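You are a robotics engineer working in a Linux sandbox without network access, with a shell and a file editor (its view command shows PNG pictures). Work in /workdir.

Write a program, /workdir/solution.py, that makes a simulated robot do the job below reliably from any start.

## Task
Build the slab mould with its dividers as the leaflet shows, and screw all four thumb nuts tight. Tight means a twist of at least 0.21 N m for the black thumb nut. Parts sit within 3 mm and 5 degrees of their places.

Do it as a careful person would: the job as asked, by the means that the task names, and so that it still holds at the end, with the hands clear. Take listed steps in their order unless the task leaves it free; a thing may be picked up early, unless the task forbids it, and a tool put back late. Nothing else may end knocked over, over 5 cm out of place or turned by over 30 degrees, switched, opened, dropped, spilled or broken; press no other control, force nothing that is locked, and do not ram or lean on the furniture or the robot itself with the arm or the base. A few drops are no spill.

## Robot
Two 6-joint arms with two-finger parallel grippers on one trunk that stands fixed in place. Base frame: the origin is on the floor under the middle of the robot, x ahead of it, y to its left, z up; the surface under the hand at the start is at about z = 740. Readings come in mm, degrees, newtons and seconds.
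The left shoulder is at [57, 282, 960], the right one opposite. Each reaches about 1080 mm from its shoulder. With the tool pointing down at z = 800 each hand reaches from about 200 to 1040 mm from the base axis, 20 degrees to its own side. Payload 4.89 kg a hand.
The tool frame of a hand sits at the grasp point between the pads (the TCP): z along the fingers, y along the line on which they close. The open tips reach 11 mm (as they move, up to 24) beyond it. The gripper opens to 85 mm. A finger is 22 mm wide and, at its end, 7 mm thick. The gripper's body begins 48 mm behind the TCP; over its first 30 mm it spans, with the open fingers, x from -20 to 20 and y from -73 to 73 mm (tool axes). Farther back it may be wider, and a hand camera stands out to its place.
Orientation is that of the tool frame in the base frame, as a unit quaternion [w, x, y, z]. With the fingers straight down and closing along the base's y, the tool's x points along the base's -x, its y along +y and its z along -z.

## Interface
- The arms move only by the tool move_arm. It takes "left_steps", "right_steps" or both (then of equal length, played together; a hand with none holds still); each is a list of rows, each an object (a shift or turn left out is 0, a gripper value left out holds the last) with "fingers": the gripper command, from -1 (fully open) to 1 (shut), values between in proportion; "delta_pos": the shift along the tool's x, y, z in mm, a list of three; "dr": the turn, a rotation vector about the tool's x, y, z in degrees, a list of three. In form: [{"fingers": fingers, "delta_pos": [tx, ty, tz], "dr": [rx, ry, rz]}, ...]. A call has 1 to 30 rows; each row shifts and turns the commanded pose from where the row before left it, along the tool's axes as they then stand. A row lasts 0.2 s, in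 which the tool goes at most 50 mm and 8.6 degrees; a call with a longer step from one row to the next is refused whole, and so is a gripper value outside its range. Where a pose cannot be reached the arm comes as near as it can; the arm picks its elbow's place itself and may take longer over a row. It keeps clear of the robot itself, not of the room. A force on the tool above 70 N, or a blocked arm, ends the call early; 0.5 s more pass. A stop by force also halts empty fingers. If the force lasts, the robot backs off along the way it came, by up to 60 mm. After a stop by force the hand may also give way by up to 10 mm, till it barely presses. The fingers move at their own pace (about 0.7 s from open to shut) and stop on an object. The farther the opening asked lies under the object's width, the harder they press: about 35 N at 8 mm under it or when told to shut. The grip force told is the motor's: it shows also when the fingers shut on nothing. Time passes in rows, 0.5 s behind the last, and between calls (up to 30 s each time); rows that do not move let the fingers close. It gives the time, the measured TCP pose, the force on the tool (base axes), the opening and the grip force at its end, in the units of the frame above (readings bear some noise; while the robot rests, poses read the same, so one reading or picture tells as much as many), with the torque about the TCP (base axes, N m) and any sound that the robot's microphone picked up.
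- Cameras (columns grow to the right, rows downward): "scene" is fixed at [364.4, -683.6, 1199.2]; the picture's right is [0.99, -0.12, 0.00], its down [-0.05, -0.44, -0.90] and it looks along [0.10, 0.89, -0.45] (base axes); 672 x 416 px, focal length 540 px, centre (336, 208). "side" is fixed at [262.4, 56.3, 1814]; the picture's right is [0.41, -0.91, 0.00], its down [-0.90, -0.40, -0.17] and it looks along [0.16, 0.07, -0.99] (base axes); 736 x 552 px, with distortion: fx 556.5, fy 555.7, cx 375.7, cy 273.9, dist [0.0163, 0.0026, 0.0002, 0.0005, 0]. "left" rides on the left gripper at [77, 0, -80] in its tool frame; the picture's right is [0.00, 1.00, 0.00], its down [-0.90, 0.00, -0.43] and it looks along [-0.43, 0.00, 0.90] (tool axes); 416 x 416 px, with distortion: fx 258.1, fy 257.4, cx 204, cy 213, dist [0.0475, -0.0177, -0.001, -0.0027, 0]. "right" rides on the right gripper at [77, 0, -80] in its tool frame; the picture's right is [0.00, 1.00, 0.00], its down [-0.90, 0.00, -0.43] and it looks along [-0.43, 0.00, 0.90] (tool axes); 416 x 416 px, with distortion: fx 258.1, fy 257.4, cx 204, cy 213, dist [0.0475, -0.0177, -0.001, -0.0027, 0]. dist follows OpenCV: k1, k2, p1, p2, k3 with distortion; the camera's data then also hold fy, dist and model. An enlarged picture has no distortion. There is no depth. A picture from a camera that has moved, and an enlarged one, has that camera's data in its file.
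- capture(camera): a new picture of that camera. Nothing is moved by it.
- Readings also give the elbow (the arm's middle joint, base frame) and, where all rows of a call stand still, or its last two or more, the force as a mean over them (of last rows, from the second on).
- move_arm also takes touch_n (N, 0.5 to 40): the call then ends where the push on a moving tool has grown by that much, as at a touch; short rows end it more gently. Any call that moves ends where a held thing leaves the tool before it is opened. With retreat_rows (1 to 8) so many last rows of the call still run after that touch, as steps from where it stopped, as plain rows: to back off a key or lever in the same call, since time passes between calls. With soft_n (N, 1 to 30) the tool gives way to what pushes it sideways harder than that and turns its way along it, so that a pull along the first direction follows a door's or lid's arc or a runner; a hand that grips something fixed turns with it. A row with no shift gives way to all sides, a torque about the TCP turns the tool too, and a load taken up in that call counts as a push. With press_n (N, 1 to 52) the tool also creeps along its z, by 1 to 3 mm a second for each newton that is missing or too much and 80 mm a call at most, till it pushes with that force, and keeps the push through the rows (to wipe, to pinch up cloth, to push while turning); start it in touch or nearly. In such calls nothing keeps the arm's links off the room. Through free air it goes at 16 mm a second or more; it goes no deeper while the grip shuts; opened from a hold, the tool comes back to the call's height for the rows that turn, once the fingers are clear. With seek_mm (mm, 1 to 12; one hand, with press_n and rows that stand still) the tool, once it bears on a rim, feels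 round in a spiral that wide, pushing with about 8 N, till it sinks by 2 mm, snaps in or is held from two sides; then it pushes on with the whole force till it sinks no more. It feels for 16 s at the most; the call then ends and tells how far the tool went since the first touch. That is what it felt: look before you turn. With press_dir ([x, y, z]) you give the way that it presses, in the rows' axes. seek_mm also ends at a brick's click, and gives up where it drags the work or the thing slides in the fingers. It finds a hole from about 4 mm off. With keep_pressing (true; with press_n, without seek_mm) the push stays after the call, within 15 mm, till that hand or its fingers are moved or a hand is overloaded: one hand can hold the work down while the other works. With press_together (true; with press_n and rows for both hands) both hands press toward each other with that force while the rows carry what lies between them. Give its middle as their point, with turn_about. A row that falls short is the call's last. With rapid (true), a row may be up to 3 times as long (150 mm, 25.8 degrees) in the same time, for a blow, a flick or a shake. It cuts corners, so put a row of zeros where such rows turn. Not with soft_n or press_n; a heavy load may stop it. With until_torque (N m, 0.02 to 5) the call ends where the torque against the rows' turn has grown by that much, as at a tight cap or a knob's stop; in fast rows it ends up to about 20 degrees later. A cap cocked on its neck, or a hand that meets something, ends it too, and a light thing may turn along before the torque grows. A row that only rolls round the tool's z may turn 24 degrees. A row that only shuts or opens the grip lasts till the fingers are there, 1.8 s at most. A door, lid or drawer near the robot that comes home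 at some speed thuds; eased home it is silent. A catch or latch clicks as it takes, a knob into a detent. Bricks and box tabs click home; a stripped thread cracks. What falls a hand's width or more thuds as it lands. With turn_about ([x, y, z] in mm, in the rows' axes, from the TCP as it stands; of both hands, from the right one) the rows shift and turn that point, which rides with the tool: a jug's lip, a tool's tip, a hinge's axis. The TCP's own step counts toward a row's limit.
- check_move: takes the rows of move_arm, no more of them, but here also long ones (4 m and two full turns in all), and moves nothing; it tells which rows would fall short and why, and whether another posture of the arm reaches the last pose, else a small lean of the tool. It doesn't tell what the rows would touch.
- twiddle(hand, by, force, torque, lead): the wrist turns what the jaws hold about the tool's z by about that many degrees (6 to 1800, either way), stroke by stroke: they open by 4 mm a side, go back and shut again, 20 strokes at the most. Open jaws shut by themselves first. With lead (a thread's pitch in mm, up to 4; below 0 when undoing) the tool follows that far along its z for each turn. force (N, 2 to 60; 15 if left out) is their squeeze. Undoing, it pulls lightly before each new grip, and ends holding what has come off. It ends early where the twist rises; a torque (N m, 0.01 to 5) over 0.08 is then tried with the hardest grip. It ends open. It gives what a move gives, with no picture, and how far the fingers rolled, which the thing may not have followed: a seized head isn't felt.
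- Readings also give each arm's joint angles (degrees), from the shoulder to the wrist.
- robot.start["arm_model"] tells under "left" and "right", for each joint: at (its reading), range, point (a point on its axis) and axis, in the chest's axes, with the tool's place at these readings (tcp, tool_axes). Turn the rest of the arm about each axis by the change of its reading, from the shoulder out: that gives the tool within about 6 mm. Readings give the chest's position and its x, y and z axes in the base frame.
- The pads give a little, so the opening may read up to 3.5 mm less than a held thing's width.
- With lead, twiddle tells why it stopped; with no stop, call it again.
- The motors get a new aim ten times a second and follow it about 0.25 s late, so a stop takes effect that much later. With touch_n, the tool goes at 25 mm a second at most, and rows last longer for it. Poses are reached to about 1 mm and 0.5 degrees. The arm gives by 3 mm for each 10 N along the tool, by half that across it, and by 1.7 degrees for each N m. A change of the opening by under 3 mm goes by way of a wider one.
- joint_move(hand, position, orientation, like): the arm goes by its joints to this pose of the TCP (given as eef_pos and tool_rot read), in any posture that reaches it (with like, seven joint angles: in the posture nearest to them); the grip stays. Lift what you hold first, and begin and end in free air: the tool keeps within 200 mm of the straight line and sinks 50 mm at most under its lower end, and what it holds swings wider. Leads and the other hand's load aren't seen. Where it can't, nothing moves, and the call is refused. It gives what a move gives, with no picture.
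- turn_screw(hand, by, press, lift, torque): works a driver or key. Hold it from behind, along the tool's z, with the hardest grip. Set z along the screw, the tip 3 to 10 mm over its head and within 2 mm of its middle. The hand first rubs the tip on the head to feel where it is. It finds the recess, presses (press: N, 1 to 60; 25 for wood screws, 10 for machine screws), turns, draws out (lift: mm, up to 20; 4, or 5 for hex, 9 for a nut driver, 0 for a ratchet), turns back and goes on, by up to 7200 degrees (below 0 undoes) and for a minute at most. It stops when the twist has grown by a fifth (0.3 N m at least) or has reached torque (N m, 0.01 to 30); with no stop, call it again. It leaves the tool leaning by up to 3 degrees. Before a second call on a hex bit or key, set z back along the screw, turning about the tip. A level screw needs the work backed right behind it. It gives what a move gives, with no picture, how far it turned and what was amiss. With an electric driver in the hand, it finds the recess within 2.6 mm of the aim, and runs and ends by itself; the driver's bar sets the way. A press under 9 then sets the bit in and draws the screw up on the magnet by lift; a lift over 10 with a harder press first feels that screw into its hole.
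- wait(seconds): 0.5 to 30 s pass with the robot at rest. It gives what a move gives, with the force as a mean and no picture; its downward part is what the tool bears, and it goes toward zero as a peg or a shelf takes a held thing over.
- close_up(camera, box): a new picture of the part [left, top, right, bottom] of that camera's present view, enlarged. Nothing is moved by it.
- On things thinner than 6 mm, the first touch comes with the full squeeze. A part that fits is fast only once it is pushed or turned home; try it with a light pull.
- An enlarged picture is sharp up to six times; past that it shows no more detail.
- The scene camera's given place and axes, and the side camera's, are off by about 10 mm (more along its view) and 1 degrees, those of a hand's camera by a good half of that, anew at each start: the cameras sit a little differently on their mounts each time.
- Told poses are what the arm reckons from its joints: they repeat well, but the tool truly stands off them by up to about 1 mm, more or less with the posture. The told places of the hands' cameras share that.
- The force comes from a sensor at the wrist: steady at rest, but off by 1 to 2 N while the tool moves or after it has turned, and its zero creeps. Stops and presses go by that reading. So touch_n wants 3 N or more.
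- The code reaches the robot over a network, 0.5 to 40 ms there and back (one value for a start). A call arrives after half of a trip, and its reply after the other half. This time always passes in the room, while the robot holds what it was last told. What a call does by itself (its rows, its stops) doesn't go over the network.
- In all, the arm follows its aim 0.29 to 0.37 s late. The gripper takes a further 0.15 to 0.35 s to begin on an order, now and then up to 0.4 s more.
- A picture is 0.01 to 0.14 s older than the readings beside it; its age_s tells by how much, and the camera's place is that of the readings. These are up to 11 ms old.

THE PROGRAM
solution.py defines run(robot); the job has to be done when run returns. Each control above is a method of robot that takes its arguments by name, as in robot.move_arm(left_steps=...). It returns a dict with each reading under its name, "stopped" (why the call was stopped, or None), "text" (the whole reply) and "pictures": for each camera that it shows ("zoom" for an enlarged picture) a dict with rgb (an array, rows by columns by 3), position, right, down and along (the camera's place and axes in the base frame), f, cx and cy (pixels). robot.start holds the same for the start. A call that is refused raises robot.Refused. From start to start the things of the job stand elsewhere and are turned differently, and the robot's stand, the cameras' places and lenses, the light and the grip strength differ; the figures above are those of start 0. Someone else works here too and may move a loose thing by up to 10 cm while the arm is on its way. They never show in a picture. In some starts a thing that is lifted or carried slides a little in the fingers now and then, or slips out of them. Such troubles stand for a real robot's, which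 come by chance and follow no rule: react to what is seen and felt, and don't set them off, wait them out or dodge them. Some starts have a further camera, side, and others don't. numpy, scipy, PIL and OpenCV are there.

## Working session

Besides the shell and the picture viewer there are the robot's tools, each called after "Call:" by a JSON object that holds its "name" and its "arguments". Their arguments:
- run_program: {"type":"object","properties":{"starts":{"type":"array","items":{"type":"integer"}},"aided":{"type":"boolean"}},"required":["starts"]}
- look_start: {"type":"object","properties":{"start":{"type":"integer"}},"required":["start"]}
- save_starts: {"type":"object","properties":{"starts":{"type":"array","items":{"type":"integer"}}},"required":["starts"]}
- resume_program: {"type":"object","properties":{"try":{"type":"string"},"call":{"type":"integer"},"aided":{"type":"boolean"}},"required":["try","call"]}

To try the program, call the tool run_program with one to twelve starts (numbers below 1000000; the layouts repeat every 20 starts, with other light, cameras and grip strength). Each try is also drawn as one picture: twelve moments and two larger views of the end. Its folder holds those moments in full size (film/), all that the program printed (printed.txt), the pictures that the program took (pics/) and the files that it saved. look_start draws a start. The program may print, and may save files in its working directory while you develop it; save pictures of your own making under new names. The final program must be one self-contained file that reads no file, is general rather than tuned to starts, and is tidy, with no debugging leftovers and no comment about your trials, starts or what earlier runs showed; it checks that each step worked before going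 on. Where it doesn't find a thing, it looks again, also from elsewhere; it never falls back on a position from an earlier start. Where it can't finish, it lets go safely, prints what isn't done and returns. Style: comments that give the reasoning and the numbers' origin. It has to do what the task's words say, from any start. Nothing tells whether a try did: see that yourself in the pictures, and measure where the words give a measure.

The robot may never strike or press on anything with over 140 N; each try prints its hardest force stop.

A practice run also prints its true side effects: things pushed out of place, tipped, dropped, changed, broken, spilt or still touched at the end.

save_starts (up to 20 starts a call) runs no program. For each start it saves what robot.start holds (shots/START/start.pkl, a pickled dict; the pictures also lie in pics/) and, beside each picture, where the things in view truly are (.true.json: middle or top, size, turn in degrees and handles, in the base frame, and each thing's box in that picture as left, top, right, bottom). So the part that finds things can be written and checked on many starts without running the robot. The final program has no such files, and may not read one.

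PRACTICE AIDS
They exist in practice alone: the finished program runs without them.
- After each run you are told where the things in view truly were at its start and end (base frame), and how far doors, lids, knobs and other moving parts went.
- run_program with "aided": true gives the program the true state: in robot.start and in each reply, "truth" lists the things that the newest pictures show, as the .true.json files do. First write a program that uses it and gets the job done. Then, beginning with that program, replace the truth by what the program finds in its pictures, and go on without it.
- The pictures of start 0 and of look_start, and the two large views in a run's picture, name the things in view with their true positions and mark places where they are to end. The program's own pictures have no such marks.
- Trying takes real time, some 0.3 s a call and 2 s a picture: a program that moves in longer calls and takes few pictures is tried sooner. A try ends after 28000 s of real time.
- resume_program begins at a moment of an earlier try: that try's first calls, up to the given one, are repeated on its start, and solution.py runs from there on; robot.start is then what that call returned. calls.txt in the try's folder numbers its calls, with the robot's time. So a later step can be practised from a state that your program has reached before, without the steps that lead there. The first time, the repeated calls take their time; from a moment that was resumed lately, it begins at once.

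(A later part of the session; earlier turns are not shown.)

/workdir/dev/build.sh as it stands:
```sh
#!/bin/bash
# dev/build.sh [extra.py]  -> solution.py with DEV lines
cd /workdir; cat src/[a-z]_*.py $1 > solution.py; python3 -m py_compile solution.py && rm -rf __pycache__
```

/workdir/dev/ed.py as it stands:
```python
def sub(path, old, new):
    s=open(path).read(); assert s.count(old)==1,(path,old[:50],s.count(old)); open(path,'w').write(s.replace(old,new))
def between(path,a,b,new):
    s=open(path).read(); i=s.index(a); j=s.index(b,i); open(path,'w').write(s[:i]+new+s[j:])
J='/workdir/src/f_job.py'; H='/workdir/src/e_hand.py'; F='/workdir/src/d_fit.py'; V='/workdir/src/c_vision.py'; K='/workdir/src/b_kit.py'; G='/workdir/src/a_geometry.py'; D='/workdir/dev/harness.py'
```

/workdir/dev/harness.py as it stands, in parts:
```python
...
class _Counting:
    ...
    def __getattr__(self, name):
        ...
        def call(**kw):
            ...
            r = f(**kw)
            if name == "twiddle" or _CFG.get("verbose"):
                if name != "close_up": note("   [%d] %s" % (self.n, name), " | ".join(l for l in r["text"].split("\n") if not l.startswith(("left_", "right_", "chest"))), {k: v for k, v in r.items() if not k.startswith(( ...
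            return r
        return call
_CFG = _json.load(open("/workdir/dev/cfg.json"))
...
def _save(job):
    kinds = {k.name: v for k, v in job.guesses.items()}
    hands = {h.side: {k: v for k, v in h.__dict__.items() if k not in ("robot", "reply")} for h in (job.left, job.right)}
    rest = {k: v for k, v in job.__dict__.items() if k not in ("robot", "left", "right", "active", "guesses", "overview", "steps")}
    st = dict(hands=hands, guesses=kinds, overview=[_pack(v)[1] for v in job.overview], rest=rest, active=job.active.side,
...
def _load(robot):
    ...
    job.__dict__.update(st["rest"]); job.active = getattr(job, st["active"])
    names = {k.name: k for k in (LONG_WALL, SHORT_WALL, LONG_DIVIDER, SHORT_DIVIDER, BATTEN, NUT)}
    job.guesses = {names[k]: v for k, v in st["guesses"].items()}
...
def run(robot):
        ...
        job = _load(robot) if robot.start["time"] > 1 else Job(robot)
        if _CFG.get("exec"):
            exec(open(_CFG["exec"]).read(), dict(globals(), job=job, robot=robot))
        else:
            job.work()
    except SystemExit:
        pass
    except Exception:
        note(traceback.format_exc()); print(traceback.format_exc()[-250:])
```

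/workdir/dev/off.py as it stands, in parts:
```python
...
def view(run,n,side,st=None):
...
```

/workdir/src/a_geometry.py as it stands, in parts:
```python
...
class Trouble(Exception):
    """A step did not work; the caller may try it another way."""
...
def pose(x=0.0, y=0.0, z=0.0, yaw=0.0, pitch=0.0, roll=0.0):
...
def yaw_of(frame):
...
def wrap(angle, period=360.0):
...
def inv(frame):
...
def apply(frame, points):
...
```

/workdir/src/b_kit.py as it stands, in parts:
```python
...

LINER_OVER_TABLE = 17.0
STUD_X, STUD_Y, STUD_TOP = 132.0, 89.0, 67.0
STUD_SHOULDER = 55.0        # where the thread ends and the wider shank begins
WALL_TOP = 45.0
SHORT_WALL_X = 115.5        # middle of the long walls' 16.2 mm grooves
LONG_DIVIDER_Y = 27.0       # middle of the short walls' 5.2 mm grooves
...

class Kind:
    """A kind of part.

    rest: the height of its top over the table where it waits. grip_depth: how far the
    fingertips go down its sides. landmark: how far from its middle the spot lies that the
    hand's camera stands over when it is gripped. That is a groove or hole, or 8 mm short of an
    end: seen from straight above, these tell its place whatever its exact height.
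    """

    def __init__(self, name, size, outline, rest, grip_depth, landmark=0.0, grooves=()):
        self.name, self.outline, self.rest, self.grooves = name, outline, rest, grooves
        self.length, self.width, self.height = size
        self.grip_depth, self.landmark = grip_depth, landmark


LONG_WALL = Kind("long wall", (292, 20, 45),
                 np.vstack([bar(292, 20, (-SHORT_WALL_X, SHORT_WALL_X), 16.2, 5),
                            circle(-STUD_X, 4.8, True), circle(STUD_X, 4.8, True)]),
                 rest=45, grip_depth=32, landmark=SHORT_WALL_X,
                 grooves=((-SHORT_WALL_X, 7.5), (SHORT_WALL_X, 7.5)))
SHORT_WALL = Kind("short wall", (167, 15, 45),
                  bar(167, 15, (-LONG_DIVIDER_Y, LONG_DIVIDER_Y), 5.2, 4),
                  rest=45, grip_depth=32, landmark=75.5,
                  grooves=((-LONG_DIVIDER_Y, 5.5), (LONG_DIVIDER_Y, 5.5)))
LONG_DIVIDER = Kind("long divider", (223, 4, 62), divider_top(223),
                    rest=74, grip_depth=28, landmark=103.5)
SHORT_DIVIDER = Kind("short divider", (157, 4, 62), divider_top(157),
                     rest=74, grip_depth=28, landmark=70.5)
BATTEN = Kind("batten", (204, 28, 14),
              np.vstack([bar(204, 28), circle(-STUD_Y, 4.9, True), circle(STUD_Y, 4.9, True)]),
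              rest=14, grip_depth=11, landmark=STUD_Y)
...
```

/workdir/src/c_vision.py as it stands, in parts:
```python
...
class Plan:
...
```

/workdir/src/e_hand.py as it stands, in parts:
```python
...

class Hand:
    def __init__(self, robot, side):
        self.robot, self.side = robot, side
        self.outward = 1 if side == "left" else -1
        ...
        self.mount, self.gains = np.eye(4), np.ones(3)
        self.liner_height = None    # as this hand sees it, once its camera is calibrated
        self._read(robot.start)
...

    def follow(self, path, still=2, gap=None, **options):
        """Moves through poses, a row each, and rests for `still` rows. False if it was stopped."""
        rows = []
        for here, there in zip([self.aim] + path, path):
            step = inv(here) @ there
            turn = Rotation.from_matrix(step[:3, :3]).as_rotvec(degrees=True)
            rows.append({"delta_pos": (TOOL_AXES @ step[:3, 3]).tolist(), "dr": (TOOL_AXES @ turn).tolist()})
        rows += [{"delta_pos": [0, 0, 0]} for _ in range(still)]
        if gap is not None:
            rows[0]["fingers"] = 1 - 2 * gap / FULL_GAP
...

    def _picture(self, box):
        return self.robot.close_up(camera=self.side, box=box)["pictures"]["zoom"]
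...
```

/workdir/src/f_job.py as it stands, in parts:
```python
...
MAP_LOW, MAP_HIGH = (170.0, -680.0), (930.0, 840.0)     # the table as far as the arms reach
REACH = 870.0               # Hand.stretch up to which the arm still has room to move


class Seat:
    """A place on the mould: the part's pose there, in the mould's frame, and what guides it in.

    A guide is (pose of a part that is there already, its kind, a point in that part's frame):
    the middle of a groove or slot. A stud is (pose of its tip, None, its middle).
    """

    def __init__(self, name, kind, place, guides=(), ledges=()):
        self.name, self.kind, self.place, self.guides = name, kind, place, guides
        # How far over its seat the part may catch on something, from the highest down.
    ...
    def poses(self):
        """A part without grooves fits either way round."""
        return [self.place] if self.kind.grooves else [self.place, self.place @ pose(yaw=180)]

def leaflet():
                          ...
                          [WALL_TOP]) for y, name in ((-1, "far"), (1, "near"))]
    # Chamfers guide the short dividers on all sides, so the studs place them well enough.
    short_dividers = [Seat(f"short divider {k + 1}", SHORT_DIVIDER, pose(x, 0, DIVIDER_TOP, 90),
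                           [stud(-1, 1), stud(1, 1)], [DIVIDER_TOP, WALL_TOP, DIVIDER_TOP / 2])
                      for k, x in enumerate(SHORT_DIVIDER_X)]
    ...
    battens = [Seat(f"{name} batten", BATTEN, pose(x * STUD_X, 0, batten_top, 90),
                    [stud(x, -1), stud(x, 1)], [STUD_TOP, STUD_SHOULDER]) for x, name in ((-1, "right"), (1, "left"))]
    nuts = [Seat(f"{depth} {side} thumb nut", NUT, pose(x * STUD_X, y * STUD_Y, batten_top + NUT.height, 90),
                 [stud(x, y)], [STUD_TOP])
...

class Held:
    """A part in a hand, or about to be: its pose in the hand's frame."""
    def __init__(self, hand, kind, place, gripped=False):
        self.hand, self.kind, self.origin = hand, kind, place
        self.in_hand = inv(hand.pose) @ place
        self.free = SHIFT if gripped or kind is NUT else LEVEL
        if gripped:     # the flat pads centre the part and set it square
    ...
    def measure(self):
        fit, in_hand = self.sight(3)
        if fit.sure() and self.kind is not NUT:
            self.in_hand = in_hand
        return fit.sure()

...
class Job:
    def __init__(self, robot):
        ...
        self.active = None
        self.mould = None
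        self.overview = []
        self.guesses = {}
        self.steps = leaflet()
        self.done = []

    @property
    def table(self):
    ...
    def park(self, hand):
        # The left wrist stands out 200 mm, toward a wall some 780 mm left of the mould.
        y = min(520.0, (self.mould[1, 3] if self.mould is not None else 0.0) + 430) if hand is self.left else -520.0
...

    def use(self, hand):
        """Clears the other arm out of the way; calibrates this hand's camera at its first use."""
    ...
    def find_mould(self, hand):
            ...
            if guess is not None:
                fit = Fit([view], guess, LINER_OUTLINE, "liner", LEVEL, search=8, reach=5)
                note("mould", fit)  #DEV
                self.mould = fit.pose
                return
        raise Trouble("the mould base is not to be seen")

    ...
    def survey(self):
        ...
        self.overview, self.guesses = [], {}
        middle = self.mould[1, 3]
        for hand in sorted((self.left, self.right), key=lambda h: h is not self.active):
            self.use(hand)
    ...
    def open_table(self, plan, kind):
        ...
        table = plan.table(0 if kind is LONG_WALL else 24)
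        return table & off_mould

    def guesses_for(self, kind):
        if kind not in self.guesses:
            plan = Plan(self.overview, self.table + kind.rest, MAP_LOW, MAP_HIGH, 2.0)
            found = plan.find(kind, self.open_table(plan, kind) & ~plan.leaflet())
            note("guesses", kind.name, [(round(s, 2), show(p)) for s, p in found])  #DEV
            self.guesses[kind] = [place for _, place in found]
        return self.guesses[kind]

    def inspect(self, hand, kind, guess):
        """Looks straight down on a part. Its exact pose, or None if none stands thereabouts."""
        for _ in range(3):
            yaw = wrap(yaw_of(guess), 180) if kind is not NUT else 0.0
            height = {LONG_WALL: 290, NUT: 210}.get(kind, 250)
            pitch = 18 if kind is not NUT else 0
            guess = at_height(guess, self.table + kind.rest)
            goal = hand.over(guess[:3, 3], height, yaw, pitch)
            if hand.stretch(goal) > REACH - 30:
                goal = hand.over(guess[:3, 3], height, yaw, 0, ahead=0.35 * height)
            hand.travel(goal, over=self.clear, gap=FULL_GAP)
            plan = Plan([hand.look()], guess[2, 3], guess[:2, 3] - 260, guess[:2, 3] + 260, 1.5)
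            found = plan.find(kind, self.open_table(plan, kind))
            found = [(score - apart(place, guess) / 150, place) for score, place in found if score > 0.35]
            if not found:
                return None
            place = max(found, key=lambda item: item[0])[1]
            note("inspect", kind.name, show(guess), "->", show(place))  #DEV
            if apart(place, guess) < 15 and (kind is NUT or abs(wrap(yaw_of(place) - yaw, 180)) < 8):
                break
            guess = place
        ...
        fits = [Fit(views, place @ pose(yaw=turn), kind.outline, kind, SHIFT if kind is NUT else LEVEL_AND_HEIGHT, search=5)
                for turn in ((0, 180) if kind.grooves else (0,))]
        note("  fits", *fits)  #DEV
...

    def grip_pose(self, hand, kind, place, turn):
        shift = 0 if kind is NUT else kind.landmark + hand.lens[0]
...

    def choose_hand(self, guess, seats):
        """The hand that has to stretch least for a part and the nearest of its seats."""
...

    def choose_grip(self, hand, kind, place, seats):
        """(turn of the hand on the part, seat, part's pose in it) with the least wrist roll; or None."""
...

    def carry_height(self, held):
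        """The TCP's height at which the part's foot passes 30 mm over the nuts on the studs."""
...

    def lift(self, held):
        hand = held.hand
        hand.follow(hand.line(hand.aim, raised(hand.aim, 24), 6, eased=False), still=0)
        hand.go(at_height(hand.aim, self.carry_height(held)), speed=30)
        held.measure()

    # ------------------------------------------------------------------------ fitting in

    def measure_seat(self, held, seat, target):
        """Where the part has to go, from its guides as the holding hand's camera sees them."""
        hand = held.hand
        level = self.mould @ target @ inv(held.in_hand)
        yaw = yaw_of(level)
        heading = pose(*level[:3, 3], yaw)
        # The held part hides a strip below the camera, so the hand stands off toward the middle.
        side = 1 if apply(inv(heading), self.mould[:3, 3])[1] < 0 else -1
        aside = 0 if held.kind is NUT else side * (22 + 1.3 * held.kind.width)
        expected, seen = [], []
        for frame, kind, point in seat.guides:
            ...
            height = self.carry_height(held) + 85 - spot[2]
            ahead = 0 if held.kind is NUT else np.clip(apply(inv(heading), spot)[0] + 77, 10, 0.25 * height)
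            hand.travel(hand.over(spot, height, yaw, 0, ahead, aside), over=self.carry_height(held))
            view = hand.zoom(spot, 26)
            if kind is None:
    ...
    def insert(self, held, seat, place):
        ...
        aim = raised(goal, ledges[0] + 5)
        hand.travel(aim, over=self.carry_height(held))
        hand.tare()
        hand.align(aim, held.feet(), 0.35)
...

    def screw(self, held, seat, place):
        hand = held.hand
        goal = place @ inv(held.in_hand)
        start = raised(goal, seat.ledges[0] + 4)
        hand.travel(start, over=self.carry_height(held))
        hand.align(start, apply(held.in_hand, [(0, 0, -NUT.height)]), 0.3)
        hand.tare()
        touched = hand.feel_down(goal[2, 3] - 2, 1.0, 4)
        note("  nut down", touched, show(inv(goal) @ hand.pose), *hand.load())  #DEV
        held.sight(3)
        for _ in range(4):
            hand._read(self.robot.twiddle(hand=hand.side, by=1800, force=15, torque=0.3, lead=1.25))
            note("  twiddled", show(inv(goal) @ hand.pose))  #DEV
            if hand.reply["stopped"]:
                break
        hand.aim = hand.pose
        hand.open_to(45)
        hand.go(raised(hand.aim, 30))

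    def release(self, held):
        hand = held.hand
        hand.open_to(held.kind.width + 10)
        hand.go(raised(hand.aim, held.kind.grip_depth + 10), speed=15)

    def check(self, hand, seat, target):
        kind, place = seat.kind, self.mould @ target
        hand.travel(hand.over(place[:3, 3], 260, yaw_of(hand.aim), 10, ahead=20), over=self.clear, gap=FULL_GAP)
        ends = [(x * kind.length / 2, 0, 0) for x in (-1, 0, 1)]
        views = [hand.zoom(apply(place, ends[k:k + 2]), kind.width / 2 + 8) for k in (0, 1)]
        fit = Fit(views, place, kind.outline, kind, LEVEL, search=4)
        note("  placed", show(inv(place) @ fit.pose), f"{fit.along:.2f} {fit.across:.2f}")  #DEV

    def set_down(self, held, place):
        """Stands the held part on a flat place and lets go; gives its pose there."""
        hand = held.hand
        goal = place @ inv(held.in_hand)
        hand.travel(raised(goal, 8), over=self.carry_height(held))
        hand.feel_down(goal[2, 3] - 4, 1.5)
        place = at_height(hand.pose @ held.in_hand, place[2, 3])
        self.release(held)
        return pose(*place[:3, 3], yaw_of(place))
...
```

```bash
cd /workdir
cp -r src /tmp/src_old && python3 - <<'EOF'
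exec(open('/workdir/dev/ed.py').read())
between(K,'class Kind:','LINER_OUTLINE','''class Kind:
    """A kind of part.

    rest: the height of its top over the table where it waits. grip_depth: how far the
    fingertips go down its sides. landmarks: how far from its middle the spots lie that the
    hand's camera may stand over when it is gripped, the best first. Each is at or near a groove,
    hole or end: seen from straight above, these tell its place whatever its exact height.
    """

    def __init__(self, name, size, outline, rest, grip_depth, landmarks=(), grooved=False):
        self.name, self.outline, self.rest, self.grooved = name, outline, rest, grooved
        self.length, self.width, self.height = size
        self.grip_depth, self.landmarks = grip_depth, landmarks
        self.opening = self.width + 8       # the battens lie as little as 19 mm apart


LONG_WALL = Kind("long wall", (292, 20, 45),
                 np.vstack([bar(292, 20, (-SHORT_WALL_X, SHORT_WALL_X), 16.2, 5),
                            circle(-STUD_X, 4.8, True), circle(STUD_X, 4.8, True)]),
                 rest=45, grip_depth=32, landmarks=(SHORT_WALL_X, 100, STUD_X), grooved=True)
SHORT_WALL = Kind("short wall", (167, 15, 45), bar(167, 15, (-LONG_DIVIDER_Y, LONG_DIVIDER_Y), 5.2, 4),
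                  rest=45, grip_depth=32, landmarks=(75.5, 88, 100, 42, 30), grooved=True)
LONG_DIVIDER = Kind("long divider", (223, 4, 62), divider_top(223), rest=74, grip_depth=28, landmarks=(103.5,))
SHORT_DIVIDER = Kind("short divider", (157, 4, 62), divider_top(157), rest=74, grip_depth=28, landmarks=(70.5,))
BATTEN = Kind("batten", (204, 28, 14),
              np.vstack([bar(204, 28), circle(-STUD_Y, 4.9, True), circle(STUD_Y, 4.9, True)]),
              rest=14, grip_depth=11, landmarks=(STUD_Y, 82, 75))
NUT = Kind("thumb nut", (29, 29, 18), np.vstack([circle(0, 13.5, count=60), circle(0, 4.3, True)]),
           rest=18, grip_depth=12)
''')
sub(K,'LINER_OVER_TABLE = 17.0\n','BASE_SIZE = (296.0, 204.0)\nLINER_OVER_TABLE = 17.0\n')
sub(K,'WALL_TOP = 45.0\n','THREAD_PITCH = 1.25\nWALL_TOP = 45.0\n')

sub(H,'''    def follow(self, path''','''    def can_go(self, *goals):
        """Whether the arm gets through these poses without meeting the robot itself."""
        return "every row is in reach" in self.robot.check_move(**{self.side + "_steps": self._rows(list(goals))})["text"]

    def _rows(self, path):
        rows = []
        for here, there in zip([self.aim] + path, path):
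            step = inv(here) @ there
            turn = Rotation.from_matrix(step[:3, :3]).as_rotvec(degrees=True)
            rows.append({"delta_pos": (TOOL_AXES @ step[:3, 3]).tolist(), "dr": (TOOL_AXES @ turn).tolist()})
        return rows

    def follow(self, path''')
between(H,'''        rows = []
        for here, there in zip([self.aim] + path, path):
            step = inv(here) @ there
            turn = Rotation.from_matrix(step[:3, :3]).as_rotvec(degrees=True)
            rows.append({"delta_pos": (TOOL_AXES @ step[:3, 3]).tolist(), "dr": (TOOL_AXES @ turn).tolist()})
        rows += ''','        if gap is not None:','''        rows = self._rows(path) + [{"delta_pos": [0, 0, 0]} for _ in range(still)]
''')
sub(H,'''    def _picture(self''','''    def twiddle(self, by, torque):
        """Screws a nut down, stroke by stroke. Gives the degrees turned and whether that twist was reached."""
        self._read(self.robot.twiddle(hand=self.side, by=by, force=15, torque=torque, lead=THREAD_PITCH))
        self.aim = self.pose
        return self.reply["fingers rolled"], "rose to the torque" in (self.reply["stopped"] or "")

    def _picture(self''')
sub(H,'''

class Hand:''','''

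def gripper_outline(gap):
    """Points on the gripper's flanks, in the hand's frame, as measured in a picture from the side."""
    heights = np.arange(0, 96, 1.5)     # over the fingertips
    flank = np.interp(heights, [0, 7, 37, 44, 60, 95], np.r_[gap / 2 + np.array([7, 13, 13, 32, 37]), 67])
    return np.array([(x * (11 if z < 37 else 18), side * y, z - TIP_REACH)
                     for y, z in zip(flank, heights) for side in (-1, 1) for x in (-1, -0.5, 0, 0.5, 1)])


class Hand:''')
sub(H,'''        self.liner_height = None ''','''        self.held = None
        self.liner_height = None ''')

between(J,'REACH = 870','class Seat:','''REACH = 870.0               # Hand.stretch up to which the arm still has room to move
# The leaflet's easel stands behind the base and leans back by 0.4 mm for each mm of height. At
# the height of a carried part, 130 mm, that leaves this much room behind the mould's middle.
EASEL_ROOM = 150.0
# The table ends some 665 mm left of the mould, a wall stands 120 mm beyond, and the left
# wrist stands out by 210 mm. That leaves this much room for the left hand.
LEFT_ROOM = 570.0
TIGHT = 0.3                 # N m: the 0.21 asked for, and twice the torque reading's scatter
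STROKE = 170.0              # twiddle turns the hand clockwise by up to this much from where it starts


''')
sub(J,'if self.kind.grooves else','if self.kind.grooved else')
sub(J,'''                    [stud(x, -1), stud(x, 1)], [STUD_TOP, STUD_SHOULDER])''','''                    near_studs, [STUD_TOP, STUD_SHOULDER])''')
sub(J,'''[stud(-1, 1), stud(1, 1)], [DIVIDER_TOP''','''near_studs, [DIVIDER_TOP''')
sub(J,'''    # Chamfers guide the short dividers on all sides, so the studs place them well enough.
''','''    # Chamfers guide the short dividers on all sides, so the studs place them well enough.
    near_studs = [stud(-1, 1), stud(1, 1)]
''')
between(J,'    nuts = [Seat','class Held','''    # The nuts go on from left to right, so that each arm can take those on its own side.
    nuts = [[Seat(f"{depth} {side} thumb nut", NUT, pose(x * STUD_X, y * STUD_Y, batten_top + NUT.height),
                  [stud(x, y)], [STUD_TOP])]
            for x, side in ((1, "left"), (-1, "right")) for y, depth in ((-1, "far"), (1, "near"))]
    return [long_walls, short_walls, long_dividers, short_dividers, battens, *nuts]


''')
sub(J,'''        self.hand, self.kind, self.origin = hand, kind, place
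''','''        self.hand, self.kind, self.origin = hand, kind, place
        self.slant = kind is NUT      # the camera sees it at a slant, so its height bears on its x
''')
sub(J,'''        if fit.sure() and self.kind is not NUT:
            self.in_hand = in_hand
''','''        if fit.sure():
            self.in_hand[int(self.kind is NUT):2, 3] = in_hand[int(self.kind is NUT):2, 3]
''')
sub(J,'''        self.slant = kind is NUT      # the camera sees it at a slant, so its height bears on its x
''','')
sub(J,'''        self.mould = None
        self.overview''','''        self.mould = None
        self.home = None        # the mould's middle where it was first seen
        self.overview''')
between(J,'        # The left wrist stands out 200','    def use(','''        y = min(520.0, (0.0 if self.home is None else self.home[1]) + LEFT_ROOM - 140) if hand is self.left else -520.0
        hand.travel(pose(420, y, 1040, yaw_of(hand.aim) if hand.held else 0), over=max(hand.aim[2, 3], 950))

''')
sub(J,'''                self.mould = fit.pose
                return
''','''                self.mould = fit.pose if fit.sure() else guess
                self.home = self.mould[:2, 3] if self.home is None else self.home
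                return
''')
sub(J,'middle = self.mould[1, 3]\n','middle = self.home[1]\n')
sub(J,'''        return table & off_mould
''','''        return table & off_mould & (plan.points[..., 1] < self.home[1] + LEFT_ROOM + 40)
''')
between(J,'    def guesses_for','    def inspect(','''    def guesses_for(self, kind):
        """Where the overview shows parts of a kind, in the order in which they are to be taken."""
        if kind not in self.guesses:
            plan = Plan(self.overview, self.table + kind.rest, MAP_LOW, MAP_HIGH, 2.0)
            found = plan.find(kind, self.open_table(plan, kind) & ~plan.leaflet())
            note("guesses", kind.name, [(round(s, 2), *np.round(p[:2, 3]).tolist()) for s, p in found])  #DEV
            count = sum(seat.kind is kind for seat in self.open_seats())
            places = [place for _, place in found]
            # Nuts go from left to right; other parts from the outside in, which makes room for the next.
            likely = sorted(places[:count], key=lambda p: -p[1, 3] if kind is NUT else -apart(p, self.mould))
            self.guesses[kind] = likely + places[count:count + 1]
        return self.guesses[kind]

    def find_part(self, seats):
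        """A hand and the exact pose of a loose part for these seats. If need be, all the table is looked at again."""
        kind = seats[0].kind
        for again in (False, True):
            if again:
                self.survey()
            guesses = self.guesses_for(kind)
            while guesses:
                hand = self.use(self.choose_hand(guesses[0], seats))
                place = self.inspect(hand, kind, guesses.pop(0))
                if place is not None:
                    return hand, place
        raise Trouble(f"no loose {kind.name} is to be seen")

''')
sub(J,'if kind.grooves else (0,)','if kind.grooved else (0,)')
sub(J,'''            hand.travel(goal, over=self.clear, gap=FULL_GAP)
            plan = Plan([hand.look()]''','''            goal[1, 3] = min(goal[1, 3], self.home[1] + LEFT_ROOM - 50)
            hand.travel(goal, over=self.clear, gap=FULL_GAP)
            plan = Plan([hand.look()]''')
between(J,'    def grip_pose(','    def choose_hand','')
between(J,'    def choose_grip(','    def carry_height','''    def room(self, grip, gap):
        """How far the gripper, at a pose and opening, stays from the mould as it stands by now."""
        points = apply(inv(self.mould) @ grip, gripper_outline(gap))
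        boxes = [(np.eye(4), BASE_SIZE)] + [(seat.place, (seat.kind.length, seat.kind.width)) for seat in self.done]
        boxes += [(pose(x * STUD_X, y * STUD_Y, STUD_TOP), (8, 8)) for x in (-1, 1) for y in (-1, 1)]
        room = math.inf
        for top, size in boxes:
            local = apply(inv(top), points)
            outside = np.maximum(np.abs(local[local[:, 2] < 1.5, :2]) - np.array(size) / 2, 0)
            room = np.linalg.norm(outside, axis=1).min(initial=room)
        return room

    def choose_grip(self, hand, kind, place, seats):
        """(the hand's pose on the part, seat, the part's pose in it), with the least wrist roll; or None.

        After a failure the next best is taken, so that the same thing is not tried over and over.
        """
        z = TIP_REACH - kind.grip_depth
        if kind is NUT:
            grips = [(0, pose(0, 0, z, yaw)) for yaw in (0, 45, -45, 90, -90)]
        else:
            grips = [(300 * rank, pose(yaw=turn) @ pose(-landmark - hand.lens[0], 0, z))
                     for rank, landmark in enumerate(kind.landmarks) for turn in (0, 180)]
        options = []
        for (cost, grip), (order, seat) in itertools.product(grips, enumerate(seats)):
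            # A nut goes on its stud with the hand wound back by half a stroke, whatever its grip.
            upright = pose(*apply(self.mould, seat.place[:3, 3]), STROKE / 2 - yaw_of(grip))
            for target in [inv(self.mould) @ upright] if kind is NUT else seat.poses():
                ends = place @ grip, self.mould @ target @ grip
                if all(hand.can_roll_to(end) and hand.stretch(end) < REACH and self.room(end, kind.opening) > 3 for end in ends):
                    options.append((cost + 100 * order + sum(abs(yaw_of(end)) for end in ends), grip, seat, target))
        options.sort(key=lambda option: option[0])
        skip = self.failures // 2 % max(len(options), 1)
        for _, grip, seat, target in options[skip:] + options[:skip]:
            if hand.can_go(at_height(place @ grip, self.clear), place @ grip):
                return grip, seat, target
        return None

    def draw_away(self, hand, batten):
        """Slides a batten 22 mm away from the mould, with the fingertips on its top."""
        note("== draw away")  #DEV
        away = -np.sign(apply(inv(batten), self.mould[:3, 3])[1]) * batten[:3, 1]
        hand.travel(pose(*batten[:3, 3] + (0, 0, TIP_REACH + 8), wrap(yaw_of(batten) + 90, 180)), over=self.clear, gap=40)
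        if hand.feel_down(batten[2, 3] + TIP_REACH - 6, 1.5):
            pressed = raised(hand.aim, -3)      # some 6 N
            hand.follow([pressed] + hand.line(pressed, pose(*22 * away) @ pressed, speed=4))
        hand.go(raised(hand.aim, 20))

    def pick(self, hand, kind, place, grip):
        """Grips a part and lifts it to the height at which it is carried."""
        hover = kind.grip_depth + 12
        hand.travel(raised(place @ grip, hover), over=self.clear, gap=kind.opening)
        # Someone may have moved the part meanwhile, so it is looked at once more.
        fit, _ = Held(hand, kind, place).sight(5)
        if not fit.sure() or kind is NUT and apart(fit.pose, place) > 2:
            raise Trouble(f"the {kind.name} is no longer where it was seen")
        place = place if kind is NUT else fit.pose      # a nut is now seen at a slant, less exactly
        above = raised(place @ grip, hover)
        hand.go(above)
        hand.align(above, np.array([[-30, 0, -TIP_REACH], [30, 0, -TIP_REACH]]), 0.5)
        if hand.feel_down(above[2, 3] - hover, 4, touch=6):
            raise Trouble(f"the fingers met something on their way to the {kind.name}")
        hand.open_to(0)
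        held = Held(hand, kind, place, gripped=True)
        if not (kind.width - 4 < hand.gap < kind.width + 2 and held.measure()):
            hand.open_to(kind.opening)
            raise Trouble(f"the fingers missed the {kind.name}")
        note("  in hand", show(held.in_hand))  #DEV
        hand.held = held
        self.lift(held)
        return held

''')
between(J,'    def lift(self','    # ------------------------------------------------------------------------ fitting in','''    def lift(self, held):
        hand = held.hand
        if not hand.follow(hand.line(hand.aim, raised(hand.aim, 24), 6, eased=False), still=0):
            raise Trouble(f"lifting the {held.kind.name} was stopped: {hand.reply['stopped']}")
        hand.go(at_height(hand.aim, self.carry_height(held)), speed=30)
        held.measure()

    def carry(self, held, goal):
        """Takes a part to a pose of the hand. It is turned only where it cannot swing into the easel."""
        hand, over = held.hand, self.carry_height(held)
        if abs(yaw_of(goal) - yaw_of(hand.aim)) > 25:
            x, y, z = hand.aim[:3, 3]
            x = min(x, self.home[0] + EASEL_ROOM - np.abs(held.feet()[:, 0]).max())
            hand.travel(pose(x, y, z, yaw_of(hand.aim)), over)
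            hand.travel(pose(x, y, z, yaw_of(goal)), over)
        hand.travel(goal, over)

''')
between(J,'            ahead = 0 if held.kind is NUT else np.clip','            view = hand.zoom(spot, 26)','''            # As nearly from above as the arm's reach and the easel allow.
            least = 0 if held.kind is NUT else np.clip(apply(inv(heading), spot)[0] + 77, 10, 0.25 * height)
            for ahead in np.arange(least, 0.6 * height, 5):
                goal = hand.over(spot, height, yaw, 0, ahead, aside)
                if hand.stretch(goal) < REACH and apply(goal, held.feet())[:, 0].max() < self.home[0] + EASEL_ROOM:
                    break
            self.carry(held, goal)
''')
sub(J,'''        hand.travel(aim, over=self.carry_height(held))
        hand.tare()''','''        self.carry(held, aim)
        hand.tare()''')
s=open(J).read(); i=s.index('    def screw(self')
open(J,'w').write(s[:i]+'''    def screw(self, held, seat, place):
        """Sets a nut on its stud and turns it down till it is tight."""
        hand = held.hand
        goal = place @ inv(held.in_hand)
        start = raised(goal, seat.ledges[0] + 5)
        self.carry(held, start)
        hand.tare()
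        hand.align(start, held.feet(), 0.35)
        hand.tare()
        touched = hand.feel_down(goal[2, 3] + 2, 1.0)
        height = hand.pose[2, 3] - goal[2, 3]
        note("  nut down", touched, show(inv(goal) @ hand.pose))  #DEV
        if not touched or abs(height - seat.ledges[0]) > 3:
            return False
        hand.held, turned = None, 0.0
        for _ in range(6):
            rolled, tight = hand.twiddle(1800, TIGHT)
            turned += rolled
            note("  twiddled", rolled, tight, show(inv(goal) @ hand.pose), "gap", hand.gap)  #DEV
            if tight or hand.gap < NUT.width:
                break
            # Wind back, and down by as much as the nut has sunk.
            hand.go(raised(goal, max(height - THREAD_PITCH * turned / 360, 0)))
        hand.go(raised(hand.aim, NUT.grip_depth + 10), speed=15)
        if not tight or THREAD_PITCH * turned / 360 < height - 2.5:
            raise Trouble(f"the {seat.name} did not run down its thread and come tight")
        return True

    def release(self, held):
        hand = held.hand
        hand.open_to(held.kind.opening)
        hand.held = None
        hand.go(raised(hand.aim, held.kind.grip_depth + 10), speed=15)

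    def check(self, hand, seat, target):
        kind, place = seat.kind, self.mould @ target
        hand.travel(hand.over(place[:3, 3], 260, wrap(yaw_of(hand.aim), 180), 10, ahead=20), over=self.clear, gap=FULL_GAP)
        ends = [(x * kind.length / 2, 0, 0) for x in (-1, 0, 1)]
        views = [hand.zoom(apply(place, ends[k:k + 2]), kind.width / 2 + 8) for k in (0, 1)]
        fit = Fit(views, place, kind.outline, kind, LEVEL_AND_HEIGHT, search=4)
        note("  placed", show(inv(place) @ fit.pose), f"{fit.along:.2f} {fit.across:.2f}")  #DEV

    def set_down(self, held, place):
        """Stands the held part on a place, by feel, and lets go; gives its pose there."""
        hand = held.hand
        goal = place @ inv(held.in_hand)
        self.carry(held, raised(goal, 25))
        hand.align(raised(goal, 25), held.feet(), 0.4)
        hand.feel_down(goal[2, 3] - 4, 2.0)
        standing = hand.pose @ held.in_hand
        self.release(held)
        return pose(*standing[:2, 3], place[2, 3], yaw_of(standing))

    # ------------------------------------------------------------------------ the order of work

    def open_seats(self):
        return [seat for step in self.steps for seat in step if seat not in self.done]

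    def take(self, seats):
        """Picks up a part so that it can go into one of the seats; gives it, that seat and its pose there."""
        kind = seats[0].kind
        hand, place = self.find_part(seats)
        self.guesses[kind].insert(0, place)     # where to look first if this fails
        choice = self.choose_grip(hand, kind, place, seats)
        if choice is None and kind is BATTEN:
            self.draw_away(hand, place)
            return self.take(seats) if self.count_failure("the batten lay too near the mould") else None
        if choice is None and kind is SHORT_WALL:
            # The wrist cannot roll far enough to turn its grooves inward: it is turned in two goes, on the liner.
            note("== flip")  #DEV
            stands = [Seat("liner", kind, pose(0, 0, kind.height, yaw)) for yaw in (0, 180)]
            if choice := self.choose_grip(hand, kind, place, stands):
                place = self.set_down(self.pick(hand, kind, place, choice[0]), self.mould @ choice[2])
                choice = self.choose_grip(hand, kind, place, seats)
        if choice is None:
            raise Trouble(f"the {hand.side} hand finds no way to take the {kind.name} to its seat")
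        grip, seat, target = choice
        note("==", seat.name, hand.side, "t", hand.reply["time"], "grip", show(grip))  #DEV
        return self.pick(hand, kind, place, grip), seat, target

    def place_one(self, seats):
        held, seat, target = self.take(seats)
        hand = held.hand
        for _ in range(4):
            place = self.measure_seat(held, seat, target)
            if place is None:
                # Someone may have moved the mould. The free hand has the better view.
                self.find_mould(self.use(self.left if hand is self.right else self.right))
                self.use(hand)
                continue
            held.measure()
            if self.screw(held, seat, place) if seat.kind is NUT else self.insert(held, seat, place):
                break
            self.lift(held)
        else:
            raise Trouble(f"the {seat.name} does not go in")
        if seat.kind is not NUT:
            self.release(held)
            self.check(hand, seat, target)
        self.guesses[seat.kind].pop(0)
        self.done.append(seat)
        self.failures = 0

    def count_failure(self, why):
        print("Trying again:", why)
        note("!! failure:", why)  #DEV
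        self.failures += 1
        if self.failures > 5:
            raise GiveUp(why)
        return True

    def free_hands(self):
        """Puts back what a hand still holds, and raises it clear."""
        hand = self.active
        hand.follow([], still=2)
        if hand.held is not None and hand.gap > hand.held.kind.width - 3:
            self.lift(hand.held)
            self.set_down(hand.held, hand.held.origin)
        hand.held = None
        if self.mould is not None and hand.aim[2, 3] < self.clear:
            hand.go(at_height(hand.aim, self.clear), speed=20)

    def work(self):
        for step in self.steps:
            while seats := [seat for seat in step if seat not in self.done]:
                try:
                    if not self.overview:
                        self.use(self.left)
                        self.survey()
                    self.place_one(seats)
                except Trouble as trouble:
                    self.count_failure(trouble)
                    self.free_hands()
        self.park(self.active)


class GiveUp(Exception):
    pass


def run(robot):
    try:
        Job(robot).work()
    except Trouble as trouble:
        print("Not done:", trouble)
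''')
sub(J,'''        self.done = []
''','''        self.done = []
        self.failures = 0       # since the last part went in
''')
sub(J,'''            return self.take(seats) if self.count_failure("the batten lay too near the mould") else None
''','''            raise Trouble("the batten lay too near the mould to be gripped, and was drawn away")
''')
sub(J,'''            raise GiveUp(why)
        return True
''','''            raise GiveUp(why)
''')

# harness
sub(D,'''"guesses", "overview", "steps")}''','''"guesses", "overview", "steps", "done")}
    rest["done"] = [s.name for s in job.done]''')
sub(D,'''if k not in ("robot", "reply")}''','''if k not in ("robot", "reply", "held")}''')
sub(D,'''    names = {k.name''','''    job.done = [s for step in job.steps for s in step if s.name in job.done]
    if job.home is None: job.home = job.mould[:2, 3]
    names = {k.name''')
sub(D,'''            return r
        return call''','''            if "truth" in r and name == "close_up": _watch(r)
            return r
        return call
_known, _last, _job = {}, {}, []
_NAMES = {"long wall": "long mould wall", "short wall": "short mould wall", "batten": "dark batten", "thumb nut": "black thumb nut"}
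def _watch(r):
    job = _job[0]; h = job.active; mine = None
    if h is not None and h.held is not None:
        c = [t for t in r["truth"] if t["name"] == _NAMES.get(h.held.kind.name, h.held.kind.name)]
        c = [t for t in c if np.linalg.norm(np.array(t["centre"]) - h.pose[:3, 3]) < 75]
        if c:
            mine = min(c, key=lambda t: np.linalg.norm(np.array(t["centre"]) - h.pose[:3, 3]))
            l = np.r_[apply(inv(h.pose), mine["centre"]), mine["tilt"]]
            if _last.get("id") != id(h.held) or np.abs(l - _last["l"]).max() > 1.6:
                note("  TRUE in hand" if _last.get("id") != id(h.held) else "!!TRUE slid", np.round(l, 1), "zext", mine["foot_top_z"][1] - mine["foot_top_z"][0], "call", job.robot.n)
                _last.update(id=id(h.held), l=l)
    for t in r["truth"]:
        if t is mine: continue
        k = _known.setdefault(t["name"], [])
        p = np.array(t["centre"])
        if not k or min(np.linalg.norm(p - q) for q in k) > 6:
            inm = job.mould is not None and np.all(np.abs(apply(inv(job.mould), p)[:2]) < (140, 95)) and "base" not in t["name"]
            if job.guesses and not inm and np.linalg.norm(p - h.pose[:3, 3]) > 45 or t["tilt"] > 3:
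                note("!!TRUE new place", t["name"], t["centre"], "yaw", t["yaw"], "tilt", t["tilt"], "call", job.robot.n, "t", h.reply["time"])
            k.append(p)''')
sub(D,'''        if _CFG.get("exec"):''','''        _job.append(job)
        if _CFG.get("skip"): job.steps = [s for s in job.steps if not any(w in s[0].name for w in _CFG["skip"])]
        if _CFG.get("exec"):''')
sub(D,'''            job.work()
''','''            job.work()
            note("ALL DONE", job.active.reply["time"])
            m = job.mould; v = job.look_down(job.active, m[0, 3] + 10, m[1, 3]); g = Plan([v], m[2, 3], MAP_LOW, MAP_HIGH, 2.0).liner()
            note("liner at end", g is not None and show(inv(m) @ g))
''')
sub(D,'''if name == "twiddle" or _CFG''','''if _CFG''')
EOF
dev/build.sh dev/harness.py; cat > /tmp/a.py <<'EOF'
exec(open('/workdir/dev/off.py').read())
note=print
for s in range(20):
    st=pickle.load(open(f'shots/{s}/start.pkl','rb'))
    class R:
        start=st
        def check_move(self,**k): return {"text":"every row is in reach"}
    th={}
    for f in glob.glob(f'shots/{s}/pics/*.true.json'):
        for t in json.load(open(f))['things']: th[(t['name'],tuple(t['centre']))]=t
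    T=list(th.values()); base=[t for t in T if 'base' in t['name']][0]
    job=Job(R()); job.mould=pose(*base['centre'][:2],757,base['yaw']%180); job.home=job.mould[:2,3]; job.active=job.left
    def fr(t,k): return pose(*t['centre'][:2],740+k.rest,0 if k is NUT else t['yaw']+(90 if t['size'][1]>t['size'][0] else 0))
    out=[]
    N={"long wall": "long mould wall", "short wall": "short mould wall", "batten": "dark batten", "thumb nut": "black thumb nut"}
    G={}
    for step in job.steps:
        k=step[0].kind
        if k not in G: G[k]=sorted([fr(t,k) for t in T if t['name']==N.get(k.name,k.name)],key=lambda p: -p[1,3] if k is NUT else -apart(p,job.mould))
        while (seats:=[x for x in step if x not in job.done]) and G[k]:
            p=G[k].pop(0); h=job.choose_hand(p,seats); job.active=h
            c=job.choose_grip(h,k,p,seats)
            if c is None: out.append(f"{k.name[:7]}:{h.side[0]}:NONE"); job.done.append(seats[0])
            else: out.append(f"{h.side[0]}{abs(c[0][0,3]):.0f}/{yaw_of(p@c[0]):.0f}"); job.done.append(c[1])
    print(s,' '.join(out))
EOF
python3 /tmp/a.py
```

```text
0 l38/15 l38/0 l2/-4 l2/6 r26/0 r26/0 r6/0 r6/0 r6/0 l6/0 l5/89 l5/-89 l0/0 l0/0 l0/0
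1 l38/14 l38/0 l2/9 l2/-12 r26/6 r26/6 r6/6 r6/6 l6/6 l6/6 l5/-86 l5/89 l0/0 r0/0 r0/0
2 l38/-9 l38/-1 l2/-110 short w:l:NONE r26/-7 r26/-7 r6/-7 r6/-7 r6/-7 l6/-7 l5/89 l5/86 l0/0 l0/0 r0/0
3 l38/14 l38/-3 l2/-11 l2/0 r26/-3 r26/-3 r6/-3 r6/-3 r6/-3 r6/-3 r5/-82 batten:l:NONE l0/0 l0/0 r0/0
4 l38/-2 l38/-2 l2/-9 short w:l:NONE r26/2 r26/2 r6/2 r6/2 r6/2 r6/2 r5/83 l5/-84 l0/0 l0/0 r0/0
5 l38/-24 l38/4 l2/-5 short w:l:NONE r26/4 r26/4 r6/4 r6/4 l6/4 l6/4 l5/-85 l5/90 l0/0 l0/0 l0/0
6 l38/17 l38/-1 l2/11 short w:l:NONE r26/-9 r26/-9 r6/-9 r6/-9 r6/-9 r6/-9 r5/87 r5/81 l0/0 l0/0 l0/0
7 l38/-5 l38/0 l2/2 short w:l:NONE r26/-6 r26/-6 r6/-6 r6/-6 r6/-6 r6/-6 r5/85 l5/86 l0/0 l0/0 l0/0
8 l38/9 l38/9 l2/-7 l2/-15 r26/-3 r26/-3 r6/-3 r6/-3 r6/-3 r6/-3 r5/80 batten:r:NONE l0/0 l0/0 l0/0
9 l38/-1 l38/19 l2/10 l2/-4 r26/0 r26/0 r6/0 r6/0 r6/0 r6/0 r5/-82 r5/90 l0/0 l0/0 r0/0
10 l38/-1 l38/-16 l2/-39 short w:l:NONE r26/1 r26/1 r6/1 l6/1 l6/1 l6/1 l5/89 l5/86 l0/0 l0/45 l0/0
11 l38/-2 l38/-8 l2/7 short w:l:NONE r26/-19 r26/-19 r6/-19 r6/-19 r6/-19 r6/-19 r5/81 l5/81 l0/0 l0/0 l0/0
12 l38/-3 l38/12 l2/-9 short w:l:NONE r26/-6 r26/-6 r6/-6 r6/-6 r6/-6 r6/-6 r5/90 l5/-82 l0/0 l0/0 l0/0
13 l38/-36 l38/-4 l2/10 short w:l:NONE r26/9 r26/9 r6/9 r6/9 r6/9 r6/9 r5/-88 l5/82 l0/0 l0/0 l0/0
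14 l38/-12 l38/5 l2/0 short w:l:NONE r26/-11 r26/-11 r6/-11 r6/-11 r6/-11 r6/-11 r5/88 l5/87 l0/0 l0/0 l0/0
15 l38/-2 l38/-5 l2/8 short w:l:NONE r26/-7 r26/-7 r6/-7 r6/-7 r6/-7 r6/-7 r5/83 batten:r:NONE r0/0 r0/0 r0/0
16 l38/-2 l38/0 l2/5 l2/8 r26/-7 r26/-7 r6/-7 r6/-7 r6/-7 r6/-7 r5/83 r5/90 l0/0 l0/0 r0/0
17 l38/-50 l38/-1 l2/4 short w:l:NONE r26/-4 r26/-4 r6/-4 r6/-4 r6/-4 r6/-4 r5/-84 l5/-87 l0/0 l0/0 l0/0
18 l38/-5 l38/-4 l2/4 l2/10 l26/-14 l26/-14 l6/-14 l6/-14 l6/-14 l6/-14 l5/-89 l5/90 l0/0 l0/0 l0/0
19 l38/-23 l38/-2 l2/-8 short w:l:NONE r26/-30 r26/-30 r6/-30 r6/-30 r6/-30 r6/-30 r5/-87 r5/-89 r0/0 r0/0 r0/0
```

```bash
cd /workdir && wc -l src/*.py dev/*.py && cat dev/cfg.json
```

```text
   79 src/a_geometry.py
   85 src/b_kit.py
  189 src/c_vision.py
  181 src/d_fit.py
  196 src/e_hand.py
  639 src/f_job.py
   48 dev/calib.py
   39 dev/cols.py
    5 dev/ed.py
   48 dev/explib.py
  105 dev/harness.py
   31 dev/meas.py
   14 dev/mont.py
   28 dev/off.py
    9 dev/ramp.py
   10 dev/summ.py
   12 dev/t_survey.py
   11 dev/tile.py
   18 dev/x_insert.py
   37 dev/x_nut.py
   25 dev/x_play.py
   24 dev/x_prof.py
   18 dev/x_side.py
   21 dev/x_tri.py
 1872 total
{"exec":"/workdir/dev/x_prof.py"}
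```

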